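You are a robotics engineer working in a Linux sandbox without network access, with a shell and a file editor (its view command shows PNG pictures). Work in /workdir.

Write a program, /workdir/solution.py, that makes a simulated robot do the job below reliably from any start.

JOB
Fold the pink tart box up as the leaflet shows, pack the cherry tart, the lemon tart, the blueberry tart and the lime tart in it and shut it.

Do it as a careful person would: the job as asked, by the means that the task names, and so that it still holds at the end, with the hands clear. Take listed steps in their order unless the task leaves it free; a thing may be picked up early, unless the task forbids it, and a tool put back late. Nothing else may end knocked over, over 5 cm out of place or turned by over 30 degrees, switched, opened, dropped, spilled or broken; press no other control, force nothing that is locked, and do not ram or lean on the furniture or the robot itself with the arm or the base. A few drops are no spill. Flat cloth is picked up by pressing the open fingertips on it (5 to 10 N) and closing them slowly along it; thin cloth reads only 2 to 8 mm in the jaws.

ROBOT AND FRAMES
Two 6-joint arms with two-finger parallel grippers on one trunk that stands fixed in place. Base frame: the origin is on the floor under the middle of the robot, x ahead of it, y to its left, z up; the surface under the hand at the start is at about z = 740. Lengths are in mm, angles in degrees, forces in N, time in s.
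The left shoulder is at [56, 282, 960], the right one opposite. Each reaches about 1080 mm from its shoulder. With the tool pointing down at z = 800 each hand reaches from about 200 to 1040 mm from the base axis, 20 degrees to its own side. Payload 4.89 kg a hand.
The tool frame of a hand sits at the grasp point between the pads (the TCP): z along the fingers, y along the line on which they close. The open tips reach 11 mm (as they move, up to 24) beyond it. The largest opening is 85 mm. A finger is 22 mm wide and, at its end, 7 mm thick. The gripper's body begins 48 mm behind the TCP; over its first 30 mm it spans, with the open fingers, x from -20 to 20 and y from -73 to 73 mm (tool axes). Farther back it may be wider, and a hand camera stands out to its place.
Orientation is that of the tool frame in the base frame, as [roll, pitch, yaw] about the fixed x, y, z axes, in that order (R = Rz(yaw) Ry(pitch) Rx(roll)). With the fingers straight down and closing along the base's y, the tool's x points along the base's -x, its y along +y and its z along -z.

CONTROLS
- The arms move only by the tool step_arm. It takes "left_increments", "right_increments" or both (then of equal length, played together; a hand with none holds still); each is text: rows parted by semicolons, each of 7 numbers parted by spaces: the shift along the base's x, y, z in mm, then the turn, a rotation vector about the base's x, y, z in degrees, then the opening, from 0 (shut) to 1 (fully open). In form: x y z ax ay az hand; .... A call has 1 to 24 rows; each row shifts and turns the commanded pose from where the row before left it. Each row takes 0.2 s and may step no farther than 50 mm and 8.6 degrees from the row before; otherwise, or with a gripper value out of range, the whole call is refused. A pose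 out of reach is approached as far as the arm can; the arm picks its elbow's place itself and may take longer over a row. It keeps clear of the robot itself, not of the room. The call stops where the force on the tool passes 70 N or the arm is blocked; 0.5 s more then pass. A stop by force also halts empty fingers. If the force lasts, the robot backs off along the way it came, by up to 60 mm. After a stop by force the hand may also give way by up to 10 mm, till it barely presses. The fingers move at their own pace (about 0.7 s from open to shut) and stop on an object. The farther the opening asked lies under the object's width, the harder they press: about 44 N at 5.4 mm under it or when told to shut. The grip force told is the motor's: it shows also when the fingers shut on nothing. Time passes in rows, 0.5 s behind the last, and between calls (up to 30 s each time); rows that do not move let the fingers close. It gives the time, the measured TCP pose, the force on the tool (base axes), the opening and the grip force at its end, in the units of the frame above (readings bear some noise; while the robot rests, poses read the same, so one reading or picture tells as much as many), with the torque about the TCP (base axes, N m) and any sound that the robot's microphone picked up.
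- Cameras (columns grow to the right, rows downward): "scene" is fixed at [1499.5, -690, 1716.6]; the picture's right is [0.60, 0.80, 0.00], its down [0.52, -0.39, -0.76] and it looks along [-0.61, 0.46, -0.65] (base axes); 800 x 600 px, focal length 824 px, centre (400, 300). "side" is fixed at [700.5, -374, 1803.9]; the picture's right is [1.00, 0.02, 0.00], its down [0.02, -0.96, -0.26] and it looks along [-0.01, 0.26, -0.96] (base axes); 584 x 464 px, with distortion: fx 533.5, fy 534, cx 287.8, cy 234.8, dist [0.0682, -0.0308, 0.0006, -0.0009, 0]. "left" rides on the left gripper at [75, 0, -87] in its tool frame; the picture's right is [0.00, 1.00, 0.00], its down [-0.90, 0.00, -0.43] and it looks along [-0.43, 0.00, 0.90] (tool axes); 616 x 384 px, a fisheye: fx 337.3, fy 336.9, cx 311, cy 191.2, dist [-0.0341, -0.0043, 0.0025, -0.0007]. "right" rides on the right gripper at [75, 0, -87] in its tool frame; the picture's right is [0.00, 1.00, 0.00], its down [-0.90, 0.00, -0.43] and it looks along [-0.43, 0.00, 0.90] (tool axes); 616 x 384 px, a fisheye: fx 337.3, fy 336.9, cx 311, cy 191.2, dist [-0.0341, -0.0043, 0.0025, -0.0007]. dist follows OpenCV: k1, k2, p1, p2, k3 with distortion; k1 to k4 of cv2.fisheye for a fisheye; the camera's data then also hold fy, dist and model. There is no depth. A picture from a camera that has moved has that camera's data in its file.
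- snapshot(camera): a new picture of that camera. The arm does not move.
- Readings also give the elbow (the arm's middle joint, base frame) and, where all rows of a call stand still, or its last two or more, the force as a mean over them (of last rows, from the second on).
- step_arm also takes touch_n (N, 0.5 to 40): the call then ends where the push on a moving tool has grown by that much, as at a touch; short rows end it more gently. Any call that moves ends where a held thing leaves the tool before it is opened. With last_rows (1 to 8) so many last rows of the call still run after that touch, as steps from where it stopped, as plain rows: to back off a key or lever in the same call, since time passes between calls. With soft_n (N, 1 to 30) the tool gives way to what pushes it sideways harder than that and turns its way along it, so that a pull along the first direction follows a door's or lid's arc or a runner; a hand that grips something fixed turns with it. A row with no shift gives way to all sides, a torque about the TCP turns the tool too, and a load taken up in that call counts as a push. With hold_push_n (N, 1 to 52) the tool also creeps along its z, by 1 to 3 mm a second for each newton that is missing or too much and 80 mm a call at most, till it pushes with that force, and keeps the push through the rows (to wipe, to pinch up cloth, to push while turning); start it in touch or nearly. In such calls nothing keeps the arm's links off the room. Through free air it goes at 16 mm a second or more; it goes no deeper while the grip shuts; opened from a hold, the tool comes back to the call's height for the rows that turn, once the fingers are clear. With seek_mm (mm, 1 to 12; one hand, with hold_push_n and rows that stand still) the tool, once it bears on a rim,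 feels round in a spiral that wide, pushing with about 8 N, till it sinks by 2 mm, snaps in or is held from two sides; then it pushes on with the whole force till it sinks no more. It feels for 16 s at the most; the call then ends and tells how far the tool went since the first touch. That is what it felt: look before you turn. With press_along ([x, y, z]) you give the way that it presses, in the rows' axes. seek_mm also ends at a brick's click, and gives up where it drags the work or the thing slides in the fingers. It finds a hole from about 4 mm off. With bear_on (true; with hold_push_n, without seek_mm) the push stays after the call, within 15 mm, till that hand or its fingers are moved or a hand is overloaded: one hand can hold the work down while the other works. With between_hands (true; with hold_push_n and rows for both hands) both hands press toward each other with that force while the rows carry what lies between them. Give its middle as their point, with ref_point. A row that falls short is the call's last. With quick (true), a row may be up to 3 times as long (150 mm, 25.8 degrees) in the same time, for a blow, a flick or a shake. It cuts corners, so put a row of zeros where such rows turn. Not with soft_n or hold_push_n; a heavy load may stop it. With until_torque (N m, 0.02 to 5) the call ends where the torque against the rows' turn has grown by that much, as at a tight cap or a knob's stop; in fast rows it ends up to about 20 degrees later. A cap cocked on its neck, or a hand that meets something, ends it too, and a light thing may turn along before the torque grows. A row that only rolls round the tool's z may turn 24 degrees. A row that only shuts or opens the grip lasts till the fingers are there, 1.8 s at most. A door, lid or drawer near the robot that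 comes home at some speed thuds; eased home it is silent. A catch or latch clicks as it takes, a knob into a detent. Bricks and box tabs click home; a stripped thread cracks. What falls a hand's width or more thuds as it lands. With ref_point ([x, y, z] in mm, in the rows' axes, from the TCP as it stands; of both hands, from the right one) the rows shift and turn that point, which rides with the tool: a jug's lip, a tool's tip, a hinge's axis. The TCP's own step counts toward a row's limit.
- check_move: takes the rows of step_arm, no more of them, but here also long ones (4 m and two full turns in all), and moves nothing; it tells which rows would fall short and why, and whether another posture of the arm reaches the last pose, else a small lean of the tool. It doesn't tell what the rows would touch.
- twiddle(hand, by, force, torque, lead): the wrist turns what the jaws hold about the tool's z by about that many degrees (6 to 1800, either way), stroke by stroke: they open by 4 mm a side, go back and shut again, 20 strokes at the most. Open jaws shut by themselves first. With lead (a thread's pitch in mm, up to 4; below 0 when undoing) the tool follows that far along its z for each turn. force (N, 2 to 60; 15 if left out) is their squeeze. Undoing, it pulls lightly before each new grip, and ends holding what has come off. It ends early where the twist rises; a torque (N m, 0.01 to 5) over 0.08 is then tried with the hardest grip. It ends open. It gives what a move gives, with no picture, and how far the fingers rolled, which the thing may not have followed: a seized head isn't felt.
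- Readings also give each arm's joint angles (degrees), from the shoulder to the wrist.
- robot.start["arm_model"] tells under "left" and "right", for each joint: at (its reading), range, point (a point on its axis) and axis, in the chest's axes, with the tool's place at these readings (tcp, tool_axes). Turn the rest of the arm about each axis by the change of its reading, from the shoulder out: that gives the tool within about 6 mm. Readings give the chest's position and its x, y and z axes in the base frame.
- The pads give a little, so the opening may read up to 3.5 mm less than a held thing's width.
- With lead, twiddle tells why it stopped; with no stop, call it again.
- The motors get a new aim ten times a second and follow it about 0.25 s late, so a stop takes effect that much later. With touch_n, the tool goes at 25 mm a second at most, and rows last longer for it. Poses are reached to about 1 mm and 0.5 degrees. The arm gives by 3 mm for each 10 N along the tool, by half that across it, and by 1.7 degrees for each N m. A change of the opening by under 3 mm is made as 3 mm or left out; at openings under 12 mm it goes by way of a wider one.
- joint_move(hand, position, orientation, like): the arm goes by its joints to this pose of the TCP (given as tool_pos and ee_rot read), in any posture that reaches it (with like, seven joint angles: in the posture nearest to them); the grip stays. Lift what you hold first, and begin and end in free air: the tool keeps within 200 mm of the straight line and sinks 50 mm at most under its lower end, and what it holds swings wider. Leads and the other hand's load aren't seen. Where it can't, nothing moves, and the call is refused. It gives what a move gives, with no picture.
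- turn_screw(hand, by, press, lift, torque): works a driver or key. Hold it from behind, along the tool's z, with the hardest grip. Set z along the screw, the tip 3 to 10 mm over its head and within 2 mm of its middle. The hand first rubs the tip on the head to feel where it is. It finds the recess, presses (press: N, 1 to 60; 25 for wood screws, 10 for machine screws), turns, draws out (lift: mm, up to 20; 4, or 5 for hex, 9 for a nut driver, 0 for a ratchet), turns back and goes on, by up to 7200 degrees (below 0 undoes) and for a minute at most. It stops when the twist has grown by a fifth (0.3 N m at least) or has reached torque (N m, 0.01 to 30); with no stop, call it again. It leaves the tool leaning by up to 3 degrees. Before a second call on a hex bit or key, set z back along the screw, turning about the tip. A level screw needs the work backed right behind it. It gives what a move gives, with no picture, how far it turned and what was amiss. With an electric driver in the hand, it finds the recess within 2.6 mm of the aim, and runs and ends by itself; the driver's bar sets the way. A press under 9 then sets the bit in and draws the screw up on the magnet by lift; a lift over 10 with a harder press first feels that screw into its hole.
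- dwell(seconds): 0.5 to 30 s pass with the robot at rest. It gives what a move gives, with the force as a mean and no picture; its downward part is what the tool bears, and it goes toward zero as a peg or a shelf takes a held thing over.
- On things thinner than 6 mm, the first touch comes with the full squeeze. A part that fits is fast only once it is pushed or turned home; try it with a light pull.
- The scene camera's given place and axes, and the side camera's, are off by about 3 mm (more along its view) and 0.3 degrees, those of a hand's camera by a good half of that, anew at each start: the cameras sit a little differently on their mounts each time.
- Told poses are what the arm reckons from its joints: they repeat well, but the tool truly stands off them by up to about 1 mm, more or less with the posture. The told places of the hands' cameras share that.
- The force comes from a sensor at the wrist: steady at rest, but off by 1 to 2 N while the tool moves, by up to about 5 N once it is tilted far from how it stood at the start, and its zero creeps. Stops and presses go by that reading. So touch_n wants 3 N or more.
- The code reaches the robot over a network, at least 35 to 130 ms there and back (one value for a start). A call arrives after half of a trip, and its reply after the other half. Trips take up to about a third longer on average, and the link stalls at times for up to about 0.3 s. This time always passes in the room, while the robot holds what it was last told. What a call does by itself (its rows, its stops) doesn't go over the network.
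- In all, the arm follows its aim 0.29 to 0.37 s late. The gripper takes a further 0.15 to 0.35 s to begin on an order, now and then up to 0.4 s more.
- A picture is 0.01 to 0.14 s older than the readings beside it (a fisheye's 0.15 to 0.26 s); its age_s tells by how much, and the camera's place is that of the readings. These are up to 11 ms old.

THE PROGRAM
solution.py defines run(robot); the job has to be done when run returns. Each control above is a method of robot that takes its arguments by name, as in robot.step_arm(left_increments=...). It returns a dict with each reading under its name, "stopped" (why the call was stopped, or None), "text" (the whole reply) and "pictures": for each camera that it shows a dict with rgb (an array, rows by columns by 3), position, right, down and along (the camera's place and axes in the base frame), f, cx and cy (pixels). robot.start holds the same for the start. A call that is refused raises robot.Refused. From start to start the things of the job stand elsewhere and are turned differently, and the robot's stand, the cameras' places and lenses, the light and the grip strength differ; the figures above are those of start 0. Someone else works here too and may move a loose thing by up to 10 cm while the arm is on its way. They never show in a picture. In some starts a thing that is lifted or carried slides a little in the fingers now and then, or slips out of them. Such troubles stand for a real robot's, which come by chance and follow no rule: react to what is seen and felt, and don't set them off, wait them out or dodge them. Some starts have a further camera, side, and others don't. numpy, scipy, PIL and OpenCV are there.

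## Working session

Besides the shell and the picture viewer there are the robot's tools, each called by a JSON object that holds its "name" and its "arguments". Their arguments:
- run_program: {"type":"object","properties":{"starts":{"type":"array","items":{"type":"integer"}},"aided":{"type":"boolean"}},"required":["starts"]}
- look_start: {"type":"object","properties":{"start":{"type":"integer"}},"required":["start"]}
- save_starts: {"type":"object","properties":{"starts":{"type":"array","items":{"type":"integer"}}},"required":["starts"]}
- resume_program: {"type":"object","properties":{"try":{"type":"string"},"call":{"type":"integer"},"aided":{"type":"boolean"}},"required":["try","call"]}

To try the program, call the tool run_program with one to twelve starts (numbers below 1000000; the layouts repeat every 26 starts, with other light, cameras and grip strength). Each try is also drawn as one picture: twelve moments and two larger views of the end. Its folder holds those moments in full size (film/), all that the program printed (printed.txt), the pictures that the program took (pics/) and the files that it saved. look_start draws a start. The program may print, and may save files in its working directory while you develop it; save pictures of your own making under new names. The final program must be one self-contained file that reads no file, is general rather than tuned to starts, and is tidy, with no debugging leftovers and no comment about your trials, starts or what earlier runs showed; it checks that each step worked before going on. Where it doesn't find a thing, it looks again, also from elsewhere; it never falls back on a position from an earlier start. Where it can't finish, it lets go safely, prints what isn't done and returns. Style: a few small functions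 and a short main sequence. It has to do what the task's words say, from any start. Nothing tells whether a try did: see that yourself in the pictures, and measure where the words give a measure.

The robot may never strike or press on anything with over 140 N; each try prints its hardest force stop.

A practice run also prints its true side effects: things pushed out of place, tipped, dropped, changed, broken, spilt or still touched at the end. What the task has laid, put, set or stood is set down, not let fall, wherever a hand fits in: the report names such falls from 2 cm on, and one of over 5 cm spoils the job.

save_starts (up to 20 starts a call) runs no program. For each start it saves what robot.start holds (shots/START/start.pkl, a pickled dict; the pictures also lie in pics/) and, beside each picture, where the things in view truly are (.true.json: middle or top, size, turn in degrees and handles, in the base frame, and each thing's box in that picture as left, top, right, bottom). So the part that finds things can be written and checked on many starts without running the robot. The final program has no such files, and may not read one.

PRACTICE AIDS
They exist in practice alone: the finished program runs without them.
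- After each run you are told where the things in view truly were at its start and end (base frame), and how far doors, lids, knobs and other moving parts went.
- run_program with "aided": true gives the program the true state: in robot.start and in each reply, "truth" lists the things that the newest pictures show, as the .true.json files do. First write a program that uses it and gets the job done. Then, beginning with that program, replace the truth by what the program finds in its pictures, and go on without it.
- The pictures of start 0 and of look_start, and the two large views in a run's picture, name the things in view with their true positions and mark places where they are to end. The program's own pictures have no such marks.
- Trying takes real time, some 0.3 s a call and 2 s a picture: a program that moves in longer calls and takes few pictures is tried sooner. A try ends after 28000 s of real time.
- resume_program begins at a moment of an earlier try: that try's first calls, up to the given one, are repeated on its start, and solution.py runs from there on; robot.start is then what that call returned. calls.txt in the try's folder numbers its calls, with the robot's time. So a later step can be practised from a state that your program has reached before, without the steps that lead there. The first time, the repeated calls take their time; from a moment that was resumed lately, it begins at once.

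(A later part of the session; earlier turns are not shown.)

```bash
cd /workdir && ls && wc -l src/*.py && cat R && cat L
```

```text
B
L
R
V
__pycache__
cam.py
devlib.py
dry.py
ed.py
exp.py
exp_nudge.py
exp_shut.py
harness.py
kin.py
layouts.pkl
leaf.npy
meet.pkl
mv.py
pics
plot.py
runs
shots
solution.py
src
src_061
src_old
start0
steps.py
summ.py
t.py
t10.py
t11.py
t12.py
t13.py
t14.py
t15.py
t16.py
t17.py
t3.py
t4.py
t5.py
t6.py
t7.py
t8.py
t9.py
tp.py
truth.py
tt.py
tt2.py
tv.py
tv2.py
v.png
v1.png
  143 src/a_geometry.py
   96 src/b_vision.py
  125 src/c_arms.py
  146 src/d_plan.py
  127 src/e_rig.py
  148 src/f_find.py
  118 src/g_tarts.py
  304 src/h_fold.py
   39 src/i_main.py
 1246 total
#!/usr/bin/env python3
"""./R run_prefix step [until] : build for resuming at a step; ./R - 0 [until]: from the start"""
import sys,glob,pickle,os
out="QUIET=%s\n"%os.environ.get('Q',"('survey',)")
if sys.argv[1]!='-':
    d=sorted(glob.glob('/workdir/runs/%s*'%sys.argv[1]))[-1]; st=pickle.load(open(d+'/state.pkl','rb'))[int(sys.argv[2])]
    out+='RESUME=%r\n'%st; print(os.path.basename(d),'call',pickle.loads(st)[0])
if len(sys.argv)>3: out+='UNTIL=%s\n'%sys.argv[3]
open('/workdir/exp.py','w').write(out); os.system('/workdir/B exp.py')
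if os.environ.get('ONE'):
    s=open('/workdir/solution.py').read(); open('/workdir/solution.py','w').write(s.replace('for _ in range(4):\n        try:','for _ in range(%s):\n        try:'%os.environ['ONE']))
#!/bin/bash
N=$(ls /workdir/runs | tail -1 | cut -c1-3); date
for D in /workdir/runs/${N}_*; do echo $D; grep -v "${2:-^hold\|^edge\|^confirm\|^hover}" $D/log.txt | tail -n ${1:-200} | cut -c1-210; done
all steps in src (STEPS list in i_main). dry.py = offline margins over 26 layouts. ./R <run|-> <step> [until] builds dev solution (resume from state.pkl; Q="'all'" quiet). ed.py sub/func edit helpers
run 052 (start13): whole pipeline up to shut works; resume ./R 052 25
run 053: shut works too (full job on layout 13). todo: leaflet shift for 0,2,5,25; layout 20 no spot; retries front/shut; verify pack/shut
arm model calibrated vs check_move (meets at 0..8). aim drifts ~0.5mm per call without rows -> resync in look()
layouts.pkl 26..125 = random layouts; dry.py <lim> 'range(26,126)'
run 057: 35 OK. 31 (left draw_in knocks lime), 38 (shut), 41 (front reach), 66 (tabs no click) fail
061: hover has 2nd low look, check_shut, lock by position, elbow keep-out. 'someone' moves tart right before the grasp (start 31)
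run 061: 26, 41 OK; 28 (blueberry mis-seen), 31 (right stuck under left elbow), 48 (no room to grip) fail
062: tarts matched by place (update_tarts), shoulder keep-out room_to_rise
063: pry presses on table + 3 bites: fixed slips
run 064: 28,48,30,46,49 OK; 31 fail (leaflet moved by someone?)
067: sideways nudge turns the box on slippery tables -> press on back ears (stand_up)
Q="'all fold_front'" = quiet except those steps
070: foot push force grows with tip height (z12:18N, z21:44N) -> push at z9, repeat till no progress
```

```bash
cd /workdir && cat src/a_geometry.py src/b_vision.py src/c_arms.py
```

```text
"""Fold the pink tart box, pack the four tarts in it and shut it.

A thing's pose is (x, y, heading). Its own frame has u along the heading, v to the left and z up
from the table. The box's frame lies in the middle of its floor, with u toward the lid.
"""
import contextlib
import itertools

import cv2
import numpy as np
from scipy.optimize import linear_sum_assignment
from scipy.spatial import KDTree
from scipy.spatial.transform import Rotation

TABLE_Z = 740.0
LEFT, RIGHT = 1, -1
HAND = {LEFT: "left", RIGHT: "right"}
WORLD = np.zeros(3)


class Failed(Exception):
    """A step could not be done."""


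class Slipped(Failed):
    """A move ended because the jaws seemed to lose what they held."""


# ---------------------------------------------------------------- geometry

def vec(*values):
    return np.array(values, float)


def sin(degrees):
    return np.sin(np.radians(degrees))


def cos(degrees):
    return np.cos(np.radians(degrees))


def norm(vectors):
    return np.linalg.norm(vectors, axis=-1)


def wrap(degrees):
    return (degrees + 180) % 360 - 180


def grid(*axes):
    return np.array(list(itertools.product(*axes)), float)


def to_world(pose, points):
    """Points of a thing's frame in the world's. Poses and points broadcast."""
    (x, y, heading), (u, v, z) = (np.moveaxis(np.asarray(a, float), -1, 0) for a in (pose, points))
    c, s = cos(heading), sin(heading)
    return np.stack(np.broadcast_arrays(x + c * u - s * v, y + s * u + c * v, z), -1)


def to_local(pose, points):
    return to_world(pose * vec(0, 0, -1), points - pose * vec(1, 1, 0))


def apart(pose, other):
    return norm(vec(*(pose - other)[:2], 3 * wrap(pose[2] - other[2])))


def outline(corners, z=0.0, spacing=14):
    """Points along a convex polygon's edges, and the same points moved 1 mm outward."""
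    corners, rows = np.array(corners, float), []
    for a, b in zip(corners, np.roll(corners, -1, 0)):
        count = max(1, round(norm(b - a) / spacing))
        out = vec(b[1] - a[1], a[0] - b[0]) / norm(b - a)
        out *= np.sign(out @ (a - corners.mean(0)))
        rows += [[[*p, z], [*p + out, z]] for p in a + np.outer(np.arange(count) + 0.5, b - a) / count]
    return np.array(rows)


def ring(radius, centre=(0, 0), count=12):
    angles = np.arange(count) * 360 / count
    return np.c_[cos(angles), sin(angles)] * radius + centre


# ---------------------------------------------------------------- the things

CARD, WALL, LID = 3.0, 50.8, 162.5
SIDE_V, EAR_U, FRONT_U, BACK_U, WING_V = 81.3, 83.3, -86.8, 87.0, 76.7
FLAP_U = BACK_U + WALL + LID


def strip(u0, half0, u1, half1):
    return [(u0, -half0), (u1, -half1), (u1, half1), (u0, half0)]


# name: (parent, a point of the crease, the way from the crease to the free edge, corners)
PANELS = {
    "front": (None, (FRONT_U, 0), (-1, 0), strip(FRONT_U, 83, -140, 83)),
    "inner wall": ("front", (-140, 0), (-1, 0), strip(-140, 78, -194, 78)),
    "back": (None, (BACK_U, 0), (1, 0), strip(BACK_U, 83, BACK_U + WALL, 83)),
    "lid": ("back", (BACK_U + WALL, 0), (1, 0), strip(BACK_U + WALL, 78, FLAP_U, 78)),
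    "flap": ("lid", (FLAP_U, 0), (1, 0), strip(FLAP_U, 72, 345, 61)),
}
for _side, _name in HAND.items():
    PANELS[f"{_name} side"] = (None, (0, _side * SIDE_V), (0, _side), vec(1, _side) * [
        (-EAR_U, SIDE_V), (EAR_U, SIDE_V), (EAR_U, 133), (-EAR_U, 133)])
    PANELS[f"{_name} wing"] = ("lid", (215, _side * WING_V), (0, _side), vec(1, _side) * [
        (144, 78), (155, 98), (190, 121), (279, 121), (295, 78)])
    for _end, _where in ((-1, "front"), (1, "back")):
        PANELS[f"{_name} {_where} ear"] = (f"{_name} side", (_end * EAR_U, 0), (_end, 0), vec(_end, _side) * [
            (EAR_U, 85), (142, 85), (142, 122), (122, 132), (EAR_U, 132)])


def panel_edges(name, folds):
    """A panel's outline in the box's frame, with the creases bent by the angles in folds."""
    edges = outline(PANELS[name][3], CARD).reshape(-1, 3)
    while name:
        parent, (u, v), (du, dv), _ = PANELS[name]
        crease = vec(u, v, CARD / 2)
        edges = crease + Rotation.from_rotvec(vec(dv, -du, 0) * folds.get(name, 0), degrees=True).apply(edges - crease)
        name = parent
    return edges.reshape(-1, 2, 3)


def box_edges(folds):
    return np.concatenate([panel_edges(name, folds) for name in PANELS])


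# The leaflet's frame lies in the middle of its foot. The board leans toward +v.
BOARD_HALF, BOARD_LENGTH, BOARD_UP = 210, 305, vec(0, 0.495, 0.869)
LEAFLET_BASE = (-BOARD_HALF, 0), (BOARD_HALF, 200)
DRAWINGS = [ring(29, (u, up), 8) for u in (-150, -50, 50, 151) for up in (140, 225)] + [
    [(69, 12), (133, 12), (133, 82), (69, 82)], [(-146, 45), (-94, 14), (-54, 52), (-105, 87)]]
LEAFLET_EDGES = np.concatenate([outline(d) for d in DRAWINGS])[..., :2] @ [(1, 0, 0), BOARD_UP]

# The table's frame lies in its near right corner.
TABLE_EDGES = np.array([e for e in outline([(0, 0), (900, 0), (900, 500), (0, 500)], spacing=25) if min(e[0, :2]) == 0])

TART_RADIUS, TART_GRIP = 27.5, 47.5
TART_RINGS = np.array([[(*p, z) for p in ring(r, count=16)] for r, z in ((7, 18), (13, 18), (18, 18), (25, 18), (30, 18), (43, 9))])
CRUST = (0.87, 0.72, 0.5)  # colours are relative to the table's
FILLINGS = {"cherry": (0.82, 0.55, 0.45), "lemon": (1.03, 0.98, 0.55), "blueberry": (0.7, 0.6, 0.65), "lime": (0.8, 1.05, 0.55)}


# ---------------------------------------------------------------- seeing

FAINT, CLEAR = -0.55, -0.37  # likenesses to a tart


class View:
    """A picture, with its colours taken relative to the table's."""

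    def __init__(self, picture):
        self.camera = picture
        rgb = cv2.GaussianBlur(picture["rgb"].astype(np.float32), (0, 0), 0.8)
        r, g, b = cv2.split(rgb)
        magenta = (r + b - 2 * g) / (r + g + b + 30)
        lit = r > 0.7 * np.percentile(r, 97)
        wood = lit & (magenta < np.percentile(magenta[lit], 8) + 0.015)
        self.colour = rgb / np.median(rgb[wood], axis=0)
        bright = np.clip((self.colour[..., 0] - 0.58) * 8, -1, 1)
        visible = np.clip((self.colour[..., 0] - 0.2) * 8, 0, 1)
        pink = np.clip((magenta - np.median(magenta[wood]) - 0.065) * 25, -1, 1)
        warm = np.log(np.sqrt(self.colour[..., 0] + 0.1) / (self.colour[..., 2] + 0.3))
        crust = np.clip((warm - cv2.GaussianBlur(warm, (0, 0), 6)) * 25, -1, 1)
        self.layers = {"pink": pink * visible, "bright": bright, "crust": crust * visible, "colour": self.colour}

    def project(self, points):
        c = self.camera
        rays = (points + vec(0, 0, TABLE_Z) - c["position"]) @ np.transpose([c["right"], c["down"], c["along"]])
        x, y, z = np.moveaxis(rays, -1, 0)
        x, y, k = x / np.maximum(z, 1), y / np.maximum(z, 1), c.get("dist")
        r2 = x * x + y * y + 1e-12
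        if c.get("model") == "fisheye":
            angle = np.arctan(np.sqrt(r2))
            scale = angle * np.polyval([*k[::-1], 1], angle ** 2) / np.sqrt(r2)
            x, y = x * scale, y * scale
        elif k is not None:
            scale = np.polyval([k[4], k[1], k[0], 1], np.minimum(r2, 1))
            x, y = x * scale, y * scale
        return c["f"] * x + c["cx"] - 0.5, c.get("fy", c["f"]) * y + c["cy"] - 0.5

    def sample(self, layer, points):
        """A layer's values at a table (rows by columns) of world points; 0 outside the picture."""
        return cv2.remap(self.layers[layer], *np.float32(self.project(points)), cv2.INTER_LINEAR)


def contrast(views, layer, edges, poses, reach):
    """For each pose, how clearly the layer is set inside the edges and clear outside them."""
    step = (edges[:, 1] - edges[:, 0]) * reach
    inside, outside = (to_world(poses[:, None], edges[:, 0] + k * step) for k in (-1, 1))
    return np.mean([np.minimum(v.sample(layer, inside), -v.sample(layer, outside)).clip(0) for v in views], (0, 2))


def fit(views, layer, edges, poses, step):
    """Narrow a grid of poses, step mm apart, down to the one that fits best; gives it and its score."""
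    around = grid(*[(-1, 0, 1)] * 3) * vec(1, 1, 0.25)
    while True:
        scores = contrast(views, layer, edges, poses, max(step, 1.2))
        if step < 0.4:
            pose = poses[scores.argmax()]
            return pose, max(contrast([view], layer, edges, pose[None], 2.5)[0] for view in views)
        step /= 2
        best = poses[np.argsort(-scores)[:40 if step > 2 else 4]]
        poses = np.unique((best[:, None] + around * step).reshape(-1, 3), axis=0)


def poses_around(pose, span_u, span_v, span_heading, step):
    offsets = grid(*(np.arange(-(s // k), s // k + 1) * k for s, k in ((span_u, step), (span_v, step), (span_heading, step / 4))))
    return to_world(pose, offsets) + vec(0, 0, pose[2])


def likeness(view, spots):
    """How like each kind of tart each spot looks: a filling, a crust, and a pale or pink ground round it."""
    points = spots[:, None] + TART_RINGS.reshape(-1, 3)
    colours = view.sample("colour", points).reshape(len(spots), -1, 16, 3)
    pink, crust = (view.sample(layer, points).reshape(len(spots), -1, 16) for layer in ("pink", "crust"))
    colours[:, -1][pink[:, -1] > 0] = 1
    colours /= np.median(colours[:, -1, :, 0], 1).clip(0.5)[:, None, None, None]
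    quarters = colours[:, :3].reshape(-1, 3, 4, 4, 3).mean((1, 3))
    rim = 0.3 * (crust[:, 3] - crust[:, 4]) - 0.5 * pink[:, 3].clip(0)
    unlike = lambda seen, colour: norm((seen - colour) @ (np.eye(3) - 0.17)).mean(1)  # hue counts more than shade
    ground = (1 - colours[:, -1].min(2)).clip(0.15, 0.6).mean(1)
    shape = rim.mean(1) - unlike(colours[:, 3], CRUST) - ground
    return np.array([shape - 1.5 * unlike(quarters, filling) for filling in FILLINGS.values()])


def tarts_in(views, spots):
    """The places among the spots that look at least faintly like a tart, each with its likeness to every kind."""
    scores, found = np.max([likeness(view, spots) for view in views], (0, 1)), []
    while scores.max() > FAINT - 0.1:
        spot = spots[scores.argmax()]
        near = spot + grid(range(-6, 7), range(-6, 7), [0])
        fine = np.max([likeness(view, near) for view in views], 0)
        if fine.max() > FAINT:
            found.append((near[fine.max(0).argmax()], dict(zip(FILLINGS, fine.max(1)))))
        scores[norm(spots - spot) < 45] = -1
    return found


# ---------------------------------------------------------------- the arms' reach

DOWN = Rotation.from_euler("y", 180, degrees=True)
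FINGERTIP = vec(0, 0, 24)  # from the TCP
WRIST = vec(0, 0, -266)  # from the fingertip
TRUNK_EDGE = vec(185, 0, 88)  # of the room that the robot keeps clear round its trunk
NEAR, FAR = 885, 1070  # how far from its shoulder a hand gets at a tart, upright and tilted
OVER_TART, LOW, HIGH = 26, 100, 340  # heights that clear a tart, the box's walls and the leaflet


def aim(u, v, z, yaw=0, lean=(0, 0), opening=0):
    """A hand's pose: the place of the shut fingertips, the way its top leans in degrees, and its
    yaw, which is 0 with the camera toward -u."""
    return vec(u, v, z, *lean, yaw, opening)


def beside(side, u, v, z, out=0, forward=0, opening=0):
    """An aim with the camera turned to the hand's own side, so that both hands fit side by side."""
    return aim(u, v, z, -90 * side, (forward, side * out), opening)


def parked(side):
    return aim(410, 520 * side, HIGH + 20, opening=85)


def placed(frame, aims):
    """Aims of a thing's frame in the world's."""
    aims, spin = np.asarray(aims), frame * vec(0, 0, 1)
    tips = to_world(frame, aims[..., :3])
    return np.concatenate([tips, to_world(spin, aims[..., 3:6]) + spin, aims[..., 6:] + 0 * tips[..., :1]], -1)


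def orientation(aims):
    lean = Rotation.from_rotvec(np.cross([0, 0, 1], aims[..., 3:6]), degrees=True)
    return lean * Rotation.from_rotvec(aims[..., 3:6] * vec(0, 0, 1), degrees=True) * DOWN


def shoulder(side):
    return vec(60, 420 * side, 220)


def distance(side, points):
    return norm((points - shoulder(side))[..., :2])


def bearing(vectors):
    return np.degrees(np.arctan2(vectors[..., 1], vectors[..., 0]))


def swing(side, aims):
    """The bearing of the plane in which the arm bends."""
    span = (aims[:, :3] + orientation(aims).apply(WRIST) - shoulder(side))[:, :2]
    return bearing(span) + side * np.degrees(np.arcsin(134 / norm(span).clip(135)))


def unwound(side, aims):
    """The aims, with whole turns added to their yaws so that these lie in the wrist's range."""
    aims = np.array(aims)
    aims[:, 5] -= 360 * np.round((aims[:, 5] - swing(side, aims)) / 360)
    return aims


def arm_shape(side, aims):
    """For each aim: balls that cover the arm (centres, radii), and what it has to spare
    before it is stretched out, folded up, at the end of its wrist's turn or at the trunk."""
    turn, tips, jaw, plane, up = orientation(aims), aims[:, :3], aims[:, 6] / 2, swing(side, aims), vec(0, 0, 1)
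    wrist = tips + turn.apply(WRIST)
    ahead = np.c_[cos(plane), sin(plane), 0 * plane]
    out = side * np.cross(up, ahead)
    link = side * np.cross(turn.apply(up), out)
    link /= norm(link)[:, None]
    cuff = wrist - 100 * link + 127 * out
    stretch = norm(cuff - shoulder(side))
    bend = np.arccos(((stretch ** 2 + 425 ** 2 - 392 ** 2) / (850 * stretch)).clip(-1, 1))
    rise = np.arcsin((cuff - shoulder(side))[:, 2] / stretch) + bend
    elbow = shoulder(side) + 425 * (np.cos(rise)[:, None] * ahead + np.sin(rise)[:, None] * up)
    tool = lambda x, y, z: tips + turn.apply(np.stack(np.broadcast_arrays(x, y, z), -1))
    limbs = [(shoulder(side) - 138 * out, elbow - 138 * out, 68), (elbow, cuff, 40),
             (cuff + 20 * out, wrist - 100 * link, 40), (wrist - 120 * link, wrist, 42),
             (tool(0, 0, -286), tool(0, 0, -120), 43),
             (tool(0, -40 - jaw / 4, -94), tool(0, 40 + jaw / 4, -94), 23), (tool(0, 0, -120), tool(75, 0, -120), 28),
             (tool(0, -jaw, -12), tool(0, jaw, -12), 14)]
    centres = np.concatenate([np.linspace(a, b, 5, axis=1) for a, b, _ in limbs], 1)
    trunk = (centres[:, 10:25] - TRUNK_EDGE)[..., ::2].max(2).min(1) - 42
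    spare = [2 * (816 - stretch), stretch - 170, 5 * (175 - abs(wrap(aims[:, 5] - plane))), trunk]
    return centres, np.repeat([radius for *_, radius in limbs], 5), spare


def board_gap(leaflet, points):
    """The distance to the leaflet's board and the space under it."""
    local = to_local(leaflet, points)
    local[..., 2] = np.maximum(local[..., 2], (local[..., 1] / BOARD_UP[1]).clip(0, BOARD_LENGTH) * BOARD_UP[2])
    up = (local @ BOARD_UP).clip(0, BOARD_LENGTH)[..., None] * BOARD_UP
    return norm(local - up - local.clip(-BOARD_HALF, BOARD_HALF) * vec(1, 0, 0))


def arm_room(side, aims, leaflet, obstacles=()):
    """For each aim, the mm to spare before the arm runs out of reach or meets the leaflet or an obstacle."""
    centres, radii, spare = arm_shape(side, aims.reshape(-1, 7))
    gaps = board_gap(leaflet, centres)
    if len(obstacles):
        gaps = np.minimum(gaps, KDTree(obstacles).query(centres, distance_upper_bound=120)[0] - 2)
    return np.min([*spare, (gaps - radii).min(1)], 0).reshape(aims.shape[:-1])


def arms_apart(left_aims, right_aims):
    (left, radii, _), (right, _, _) = arm_shape(LEFT, left_aims), arm_shape(RIGHT, right_aims)
    radii[[0, 3, 4]] += 14, 20, 40  # the robot keeps farther from its shoulders and elbows
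    return (norm(left[:, :, None] - right[:, None]) - radii - radii[:, None]).min((1, 2))


def room_to_rise(side, aims):
    """How far an arm stays from the other, parked one as it comes down to the aims or leaves them."""
    return np.min([arms_apart(*(aims + aim(0, 0, z), parked(-side)[None])[::side]) for z in (130, 240, HIGH)], 0)


def above(side, pose, height):
    """The aim raised to a height, and drawn in as far as the arm's reach asks."""
    if height <= pose[2]:
        return pose
    inward = aim(*(shoulder(side) - pose[:3])[:2], 0)
    poses = pose + aim(0, 0, height - pose[2]) + np.outer(np.arange(0, 0.4, 0.004), inward)
    return poses[np.argmax(arm_shape(side, poses)[2][0] > 10)]
```

```bash
cd /workdir && cat src/d_plan.py src/e_rig.py src/f_find.py
```

```text
# ---------------------------------------------------------------- planning

MIDDLE = vec(75, 0, 0)  # of the flat blank
CRAMPED_AIMS = np.array([
    (beside(LEFT, 0, 151, 0), beside(RIGHT, 0, -151, 0)),
    (beside(LEFT, 110, 115, 26, 5), beside(RIGHT, 0, -40, 0, 10)),
    (beside(LEFT, -110, 115, 26, 5), beside(RIGHT, 0, -40, 0, 10)),
    (beside(LEFT, 215, 142, 0), beside(RIGHT, -125, -110, 26, 5)),
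    (beside(LEFT, 215, 54, 0), beside(RIGHT, 215, -142, 0)),
    (beside(LEFT, 68, 0, 0, 19, 13), aim(-150, -50, LOW)),
    (beside(LEFT, 68, 0, 0, 19, 13), aim(-214, 0, 30)),
    (beside(LEFT, 68, 0, 0, 19, 13), beside(RIGHT, -183, 0, 8, 0, -30)),
    (beside(LEFT, 68, 0, 0, 19, 13), beside(RIGHT, -75, 0, 71)),
    (beside(LEFT, 60, -125, 40, 25, 15), beside(RIGHT, -68, 0, 61, 0, -8)),
    (beside(LEFT, 60, -125, LOW, 25, 15), aim(-214, 0, 0)),
    (beside(LEFT, 190, 20, 0, 10), aim(363, -10, 0, 180)),
    (aim(-100, 0, 35, 0, (-30, 10)), aim(343, 0, 20)),
    (aim(-100, 0, 60, 0, (-8, 0)), beside(RIGHT, 48, 0, 68, 10))])


def outside(pose, points, low, high):
    """How far the points lie outside a rectangle in a thing's frame."""
    local = to_local(pose, points)[..., :2]
    return norm(local - local.clip(low, high))


def best(choices, margins, enough, cost, what):
    """The choice with the widest margins; among those that have enough, the cheapest."""
    margin = np.min(margins, 0)
    index = np.where(margin < 0, -np.inf, np.minimum(margin, enough) - cost).argmax()
    if margin[index] < 0:
        raise Failed(f"no room {what}")
    return choices[index]


def plan_work_pose(table, leaflet):
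    """Where both arms get at all of the blank."""
    offsets = grid(range(150, 440, 15), range(90, 280, 15), range(-20, 31, 4))
    poses = to_world(table, offsets) + table * vec(0, 0, 1)
    borne = to_local(table, to_world(poses[:, None], [(-130, -90, 0), (-130, 90, 0), (280, -70, 0)]))
    poses = poses[borne[..., :2].min((1, 2)) > 0]
    margins = []
    for left, right in CRAMPED_AIMS:
        left, right = placed(poses, left), placed(poses, right)
        margins += [arm_room(LEFT, left, leaflet), arm_room(RIGHT, right, leaflet), arms_apart(left, right)]
    return best(poses, margins, 40, -np.minimum(margins, 80).mean(0), "to fold the box")


def slide(start, goal, count=12):
    """The blank's poses as it slides from start to goal, turning about its middle."""
    goal = vec(*goal[:2], start[2] + wrap(goal[2] - start[2]))
    middles = np.linspace(*(to_world(p, MIDDLE) + p * vec(0, 0, 1) for p in (start, goal)), count)
    return to_world(middles, -MIDDLE) + middles * vec(0, 0, 1)


def plan_hauls(table, box, work):
    """The blank's stops on its way to the work pose. A half turn is made at the table's edge."""
    if abs(wrap(box[2] - work[2])) < 80:
        return [work]
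    pivot = to_world(table, [to_local(table, work)[0] + MIDDLE[0], 90, table[2]])
    stops = [pivot + vec(0, 0, turn) for turn in (170, 85)]
    return [to_world(stop, vec(0, 0, stop[2]) - MIDDLE) for stop in stops] + [work]


def plan_hold(rig, side, pose):
    """A holding hand's pose, leant as far as it takes to clear the leaflet and the other arm."""
    leans = grid(*[[0]] * 3, range(-30, 16, 5), range(-25, 26, 5), [0], [0])
    aims = placed(rig.frame, pose + leans)
    margins = [arm_room(side, aims + aim(0, 0, z), rig.leaflet) for z in (-10, 30)]
    for v in (58, 151):
        other = placed(rig.frame, [beside(-side, pose[0], -side * v, 20)])
        margins.append(arms_apart(*(aims, other)[::side]) + 10)
    return best(pose + leans, margins, 20, abs(leans).sum(1) / 4, "to hold the box")


def off_the_way(sweep, spots):
    """The room that tarts at these spots leave to the blank on its way, and to the hands at its end."""
    return np.minimum(outside(sweep[:, None], spots, (-180, -125), (330, 125)).min(0) - 44,
                      outside(sweep[-1], spots, (-225, -165), (375, 165)) - 29)


def tart_aims(spots, yaws, tilts):
    """Open jaws round tarts. The hand tilts toward its camera, so both pads stay level."""
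    x, y, z = np.transpose(spots)
    z = z + 2 + 9 * sin(abs(tilts))
    return np.stack(np.broadcast_arrays(x, y, z, -tilts * cos(yaws), -tilts * sin(yaws), yaws, 72), -1)


def plan_grip(side, tart, leaflet, obstacles):
    """The yaw (against the arm's bearing) and the least tilt with which a hand gets at a tart."""
    grips = grid(range(-180, 181, 5), (0, 15, 25, 35, -45, -52, -58))
    aims = tart_aims(tart, grips[:, 0] + bearing(tart - shoulder(side)), grips[:, 1])
    margins = [arm_room(side, aims, leaflet, obstacles) - 6, room_to_rise(side, aims) - 6]
    return best(grips, margins, 25, abs(grips) @ (0.01, 0.4), "to grip the tart")


def gripping(side, spots, grip):
    return tart_aims(spots, grip[0] + bearing(spots - shoulder(side)), grip[1])


def plan_spot(rig, name, grip, sweep):
    """Where the right hand sets a tart down: out of the way, or failing that, where it can take it anew.
    A hand that lies almost flat only draws the tart in a little."""
    flat = grip[1] < 0
    spots = to_world(rig.table, grid(range(50, 950, 10), range(50, 560, 10), [0]))
    spots = spots[distance(RIGHT, spots) < (FAR - 50 if flat else NEAR - 20)]
    aims, in_the_way = gripping(RIGHT, spots, grip), off_the_way(sweep, spots) < 12
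    spots[in_the_way, 2] = CARD
    margins = [norm(spots - tart) - 70 for tart in rig.other_tarts(name)] + [
        outside(rig.leaflet, spots, *LEAFLET_BASE) - 50, room_to_rise(RIGHT, aims) - 12,
        arm_room(RIGHT, aims, rig.leaflet, rig.obstacles(name)) - 6,
        arm_room(RIGHT, gripping(RIGHT, spots, (0, 35 * flat)), rig.leaflet) - 6]
    cost = norm(spots - rig.tarts[name]) if flat else norm(spots - to_world(sweep[-1], [-100, 200, 0])) + 2500 * in_the_way
    return best(spots, margins, 15, cost / 25, "to put the tart aside")


def plan_handover(rig, name):
    """Where the right arm can take a tart over from the left, and where the leaflet is out of the left's way."""
    tart, obstacles = rig.tarts[name], rig.obstacles(name)
    spots = tart + grid(range(-200, 1, 10), range(-200, 41, 10), [0])
    margins = [arm_room(RIGHT, gripping(RIGHT, spots, (-170, -52)), rig.leaflet, obstacles) - 10,
               outside(rig.leaflet, spots, *LEAFLET_BASE) - 35, norm(spots[:, None] - obstacles).min(1) - 45]
    spot = best(spots, margins, 20, abs(spots - tart) @ (0.02, 0.1, 0), "to hand the tart over")
    stands = poses_around(to_world(rig.leaflet, [0, -180, rig.leaflet[2]]), 160, 180, 25, 20)
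    centres, radii, _ = arm_shape(LEFT, gripping(LEFT, np.array([tart, spot]), (165, -52)))
    margins = [(board_gap(stands[:, None, None], centres) - radii).min((1, 2)) - 8,
               outside(stands[:, None], np.vstack([rig.obstacles(), spot + TART_RINGS[4]]), *LEAFLET_BASE).min(1) - 5,
               to_local(rig.table, stands)[:, 1] - 30]
    return spot, best(stands, margins, 25, norm(stands - rig.leaflet) / 50, "to move the leaflet")


def plan_route(rig, side, name, start, goal):
    """Aims that carry a tart by way of one corner: over the table, round the leaflet, and as low as may be."""
    (start, goal), obstacles = unwound(side, [start, goal]), rig.obstacles(name)
    corners = (start + goal) / 2 + grid(*[range(-300, 301, 50)] * 2, *[[0]] * 5)
    corners = corners[(outside(rig.table, corners[:, :3], (30, 30), (900, 600)) == 0)
                      & (arms_apart(*(corners, parked(-side)[None])[::side]) > 30)]
    routes = np.concatenate([np.linspace(a, b, 15, axis=1) for a, b in ((start, corners), (corners, goal))], 1)
    near = norm(routes[..., None, :2] - obstacles[:, :2]) < 45 + 0.5 * obstacles[:, 2].clip(0, 50)
    routes[..., 2] += (near * obstacles[:, 2]).max(2, initial=8) + 9
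    margins = [arm_room(side, routes, rig.leaflet, obstacles)[:, 2:-2].min(1),
               board_gap(rig.leaflet, routes[..., :3]).min(1) - TART_RADIUS]
    cost = (norm(np.diff(routes[..., :3], axis=1)) * routes[:, 1:, 2]).sum(1) / 2000
    return best(routes, margins, 15, cost, "to carry the tart")


# ---------------------------------------------------------------- the robot

class Rig:
    """The robot, and what it knows of the things on the table."""

    def __init__(self, robot):
        self.robot, self.reading = robot, robot.start
        self.aims = {side: parked(side) for side in HAND}
        self.holder = None  # the hand that bears on the box
        self.camera_shift = np.zeros(3)  # of the right hand's camera, in the tool's axes
        self.table = self.leaflet = self.box = self.work_pose = self.stops = None
        self.tarts, self.packed, self.folds, self.clicks = dict.fromkeys(FILLINGS), [], {}, 0
        for side in HAND:
            self.take_measured_aim(side)

    @property
    def frame(self):
        """The box's frame, turned about while the lid points at the robot."""
        return self.box + vec(0, 0, 180) * (abs(wrap(self.box[2] - self.table[2])) > 110)

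    def other_tarts(self, name):
        return [tart for other, tart in self.tarts.items() if other != name] + self.packed

    def obstacles(self, name=None):
        """Points on the raised card and on all tarts but the named one."""
        card = to_world(self.box, box_edges(self.folds)[:, 0])
        return np.concatenate([card[card[:, 2] > 10]] + [tart + TART_RINGS[4, ::2] for tart in self.other_tarts(name)])

    def read(self, side, what):
        return np.array(self.reading[f"{HAND[side]}_{what}"], float)

    def turn(self, side):
        return Rotation.from_euler("xyz", self.read(side, "ee_rot"), degrees=True)

    def tip(self, side):
        return self.read(side, "tool_pos") + self.turn(side).apply(FINGERTIP) - vec(0, 0, TABLE_Z)

    def force(self, side):
        """The force on a hand, in the box's axes."""
        return to_local(self.frame * vec(0, 0, 1), self.read(side, "contact_force"))

    def take_measured_aim(self, side):
        top = self.turn(side).apply([0, 0, -1])
        lean = np.degrees(top[:2] / np.sinc(np.arccos(min(top[2], 1)) / np.pi))
        pose = aim(*self.tip(side), 0, lean, self.aims[side][6])
        pose[5] = -(orientation(pose).inv() * self.turn(side)).as_rotvec(degrees=True)[2]
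        self.aims[side] = unwound(side, [pose])[0]

    def move(self, side, aims, step=35, **options):
        """Take one hand through aims in the world's frame. Tells whether a touch ended the move."""
        path = [self.aims[side]]
        for goal in unwound(side, aims):
            change = goal - path[-1]
            count = int(np.ceil(max(1, norm(change[:3]) / step, norm(change[3:6]) / 7)))
            path += [np.append(pose[:6], goal[6]) for pose in np.linspace(path[-1], goal, count + 1)[1:]]
        path = np.array(path)
        turns = orientation(path)
        rows = np.c_[np.diff(path[:, :3] - turns.apply(FINGERTIP), axis=0),
                     (turns[1:] * turns[:-1].inv()).as_rotvec(degrees=True), path[1:, 6] / 85]
        for first in range(0, len(rows), 24):
            hands = {side: rows[first:first + 24]}
            if not options and self.holder != -side:  # without rows the other hand would give up its push
                hands[-side] = 0 * hands[side] + aim(0, 0, 0, opening=self.aims[-side][6] / 85)
            self.reading = self.robot.step_arm(**options, **{
                f"{HAND[hand]}_increments": ";".join(" ".join(f"{value:.4f}" for value in row) for row in batch)
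                for hand, batch in hands.items()})
            self.aims[side] = path[first + len(hands[side])]
            self.clicks += str(self.reading.get("heard")).count("click")
            why = self.reading["stopped"]
            if why or "out of reach" in self.reading["text"]:
                for hand in hands:
                    self.take_measured_aim(hand)
                if why and "touch_n" in options:
                    return True
                kind = Slipped if "left the tool" in str(why) else Failed
                raise kind(f"the {HAND[side]} arm {why or 'is out of reach'}")
        return False

    def work(self, side, aims, step=35, **options):
        """The same, for aims in the box's frame."""
        return self.move(side, placed(self.frame, aims), step, **options)

    def set_jaws(self, side, opening):
        self.move(side, [np.append(self.aims[side][:6], opening)] * 3)

    def rise(self, side, height=LOW):
        """Lift a hand. A press leaves its aim deeper than it was told, so the aim is then read anew."""
        pose = self.aims[side]
        if self.holder == side:
            self.holder = None
            self.move(side, [pose + aim(0, 0, z) for z in [6, 12, 20] + [height + 16 - pose[2]] * 4])
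            self.take_measured_aim(side)
        elif pose[2] < height - 10:
            self.move(side, [above(side, pose, pose[2] + 20), above(side, pose, height)])

    def travel(self, side, goal, height=LOW):
        """Go up, across and down to an aim in the world's frame."""
        self.rise(side, height)
        ends = lambda z: unwound(side, [above(side, pose, z) for pose in (self.aims[side], goal)])
        height = max(height, self.aims[side][2], goal[2])
        if self.leaflet is not None and arm_room(side, np.linspace(*ends(height), 15), self.leaflet).min() < 10:
            height = max(height, HIGH)
        up, across = ends(height)
        self.move(side, [up, across, across, above(side, goal, min(height, goal[2] + 15)), goal], 40)

    def approach(self, side, goal, height=LOW):
        """The same, for an aim in the box's frame."""
        self.travel(side, placed(self.frame, goal), height)

    def park(self, *sides):
        for side in sides:
            if norm(self.aims[side] - parked(side)) > 10:
                self.travel(side, parked(side))

    def wait(self, seconds=0.5):
        self.reading = self.robot.dwell(seconds=seconds)

    def look(self, *cameras):
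        self.wait()
        for side in set(HAND) - {self.holder}:  # the aims drift a little from call to call
            self.take_measured_aim(side)
        pictures = {camera: dict(self.robot.snapshot(camera=camera)["pictures"][camera]) for camera in cameras}
        if "right" in pictures:
            pictures["right"]["position"] = self.turn(RIGHT).apply(self.camera_shift) + pictures["right"]["position"]
        return [View(picture) for picture in pictures.values()]


# ---------------------------------------------------------------- finding things

STRAY = 135  # how far a tart may be from where it was last seen
VIEWPOINTS = [[(150, 150, 0), (400, 100, 45)], [(600, 200, 0), (150, 100, 70)], [(650, 50, 60), (300, 250, -30)]]


def look_round(rig):
    """Yields ever more pictures of the table, taken from one place after another."""
    views = []
    rig.park(LEFT)
    for places in VIEWPOINTS:
        for u, v, yaw in places:
            rig.travel(RIGHT, above(RIGHT, placed(rig.table, aim(u, v, 0, yaw, opening=85)), HIGH))
            views += rig.look("right")
        yield views
        views += rig.look("scene")


def update_tarts(rig, views, spots, lost=()):
    """Note where the tarts are seen, telling them apart by their last places and their fillings. Gives their names."""
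    for tart in rig.packed:
        spots = spots[norm(spots - tart) > 45]
    names, seen = list(rig.tarts), {}
    moved = lambda name, place: STRAY if name in lost else min(norm(place - rig.tarts[name]), STRAY)
    found = [(place, kinds) for place, kinds in tarts_in(views, spots)
             if max(kinds.values()) > CLEAR or any(moved(name, place) < 15 for name in names)]
    costs = [[moved(name, place) / STRAY - kinds[name] for place, kinds in found] for name in names]
    for row, column in zip(*linear_sum_assignment(costs)):
        name, (place, _) = names[row], found[column]
        if name in lost or moved(name, place) < STRAY:
            seen[name] = place
    rig.tarts.update(seen)
    return set(seen)


def tarts_round(rig, side, place):
    return update_tarts(rig, rig.look(HAND[side]), place + grid(*[range(-STRAY, STRAY, 5)] * 2, [0]))


def find_tarts(rig, rounds, names):
    spots = to_world(rig.table, grid(range(20, 1000, 6), range(20, 620, 6), [0]))
    spots = spots[(np.minimum(distance(LEFT, spots), distance(RIGHT, spots)) < FAR + 60)
                  & (outside(rig.leaflet, spots, (-BOARD_HALF, 0), (BOARD_HALF, 500)) > 10)]
    for views in rounds:
        if update_tarts(rig, views, spots, names) >= set(names):
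            return
    raise Failed("not all tarts were found")


def survey(rig):
    """Find the table, the blank, the leaflet and the tarts, and choose where to fold."""
    for side in HAND:
        rig.travel(side, aim(430, 420 * side, HIGH + 20, opening=85))
    first = rig.look("scene", "left", "right")
    rig.table, _ = fit(first, "bright", TABLE_EDGES, poses_around(vec(300, -200, 0), 260, 400, 64, 24), 24)
    rounds = look_round(rig)
    for views in rounds:
        rig.table, table = fit(first + views, "bright", TABLE_EDGES, poses_around(rig.table, 200, 200, 24, 24), 24)
        middle, left = (to_world(rig.table, [440, v, rig.table[2]]) for v in (230, 400))
        rig.box, box = fit(first + views, "pink", box_edges({})[::2], poses_around(middle, 260, 230, 180, 32), 32)
        rig.leaflet, leaflet = fit(first[1:] + views, "pink", LEAFLET_EDGES, poses_around(left, 320, 130, 24, 16), 16)
        if table > 0.15 and box > 0.08 and leaflet > 0.04:
            find_tarts(rig, itertools.chain([views], rounds), list(rig.tarts))
            rig.work_pose = plan_work_pose(rig.table, rig.leaflet)
            rig.stops = plan_hauls(rig.table, rig.box, rig.work_pose)
            return
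    raise Failed("the table, the blank or the leaflet was not found")


def fit_leaflet(rig, views, span=128):
    """The leaflet's pose, or None if it isn't seen."""
    pose, score = fit(views, "pink", LEAFLET_EDGES, poses_around(rig.leaflet, 160, span, 32, 16), 16)
    return pose if score > 0.045 else None


def locate_leaflet(rig):
    rig.park(LEFT)
    rig.travel(RIGHT, parked(RIGHT) + aim(0, 0, 0, 60, (-10, -20)))
    pose = fit_leaflet(rig, rig.look("scene", "right"), 400)
    P('leaflet', pose, TR.get('box leaflet', {}).get('centre'), TR.get('box leaflet', {}).get('yaw'))
    if pose is None:
        raise Failed("the leaflet was not found")
    rig.leaflet = pose


def overview(rig, side=RIGHT):
    """The right hand's picture of the box from above one of its sides."""
    rig.rise(RIGHT)
    rig.park(LEFT)
    rig.travel(RIGHT, above(RIGHT, placed(rig.frame, beside(side, 75, 50 * side, 0, opening=85)), 190))
    return rig.look("right")


def fit_box(rig, views):
    pose, score = fit(views, "pink", box_edges(rig.folds), poses_around(rig.box, 120, 120, 24, 12), 12)
    if score < 0.04:
        raise Failed("the box was not found")
    return pose


def locate_box(rig):
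    views = overview(rig)
    rig.box = fit_box(rig, views)
    return views


def check_unmoved(rig, side):
    seen = fit_box(rig, rig.look(HAND[side]))
    P('hold', 'seen', to_local(rig.box, seen)[:2].round(1), (seen - rig.box)[2].round(1))
    if norm(seen - rig.box) > 14:
        raise Failed("the box has moved")


def true_up(rig):
    """The camera's error turns with the hand, so two pictures of the box half a turn apart tell it."""
    first, second = (fit_box(rig, overview(rig, side)) for side in (LEFT, RIGHT))
    if norm(first - second) > 20:
        raise Failed("the box has moved")
    rig.camera_shift += rig.turn(RIGHT).inv().apply((first - second) * vec(0.5, 0.5, 0))
    rig.box = (first + second) / 2


def confirm(rig, folds, side=RIGHT):
    """Take note of new folds, if the card is no longer seen where it was."""
    views, before = overview(rig, side), rig.folds
    rig.folds = {**before, **folds}
    rig.box = fit_box(rig, views)
    for name in folds:
        old, new = box_edges({**rig.folds, name: 0}), box_edges(rig.folds)
        was, now = (contrast(views, "pink", edges[norm(new - old)[:, 0] > 15], rig.box[None], 3)[0] for edges in (old, new))
        P('confirm', name, '%.2f %.2f' % (was, now), 'err', (to_local(rig.box, tbox())[:2].round(1), wrap(tbox()[2] - rig.box[2]).round(1)) if 'box' in TR else '')
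        if was > now + 0.12:
            rig.folds = before
            raise Failed(f"the {name} is not folded")


def check_shut(rig):
    """Seen from over its right side, a shut box shows no card beyond its walls."""
    rim = outline(strip(FRONT_U - 1.5, SIDE_V, BACK_U + 1.5, SIDE_V), WALL + CARD, 21)
    rim[:len(rim) // 4, :, 2] = 0
    views = overview(rig)
    rig.box, _ = fit(views, "pink", rim, poses_around(rig.box, 120, 120, 24, 12), 12)
    beyond = views[0].sample("pink", to_world(rig.box, rim[:, 0] + 6 * (rim[:, 1] - rim[:, 0])).reshape(4, -1, 3))
    P('shut', beyond.mean(1), to_local(rig.box, tbox())[:2] if 'box' in TR else '')
    if beyond.mean(1).max() > 0:
        raise Failed("the lid stands out beyond the walls")
```

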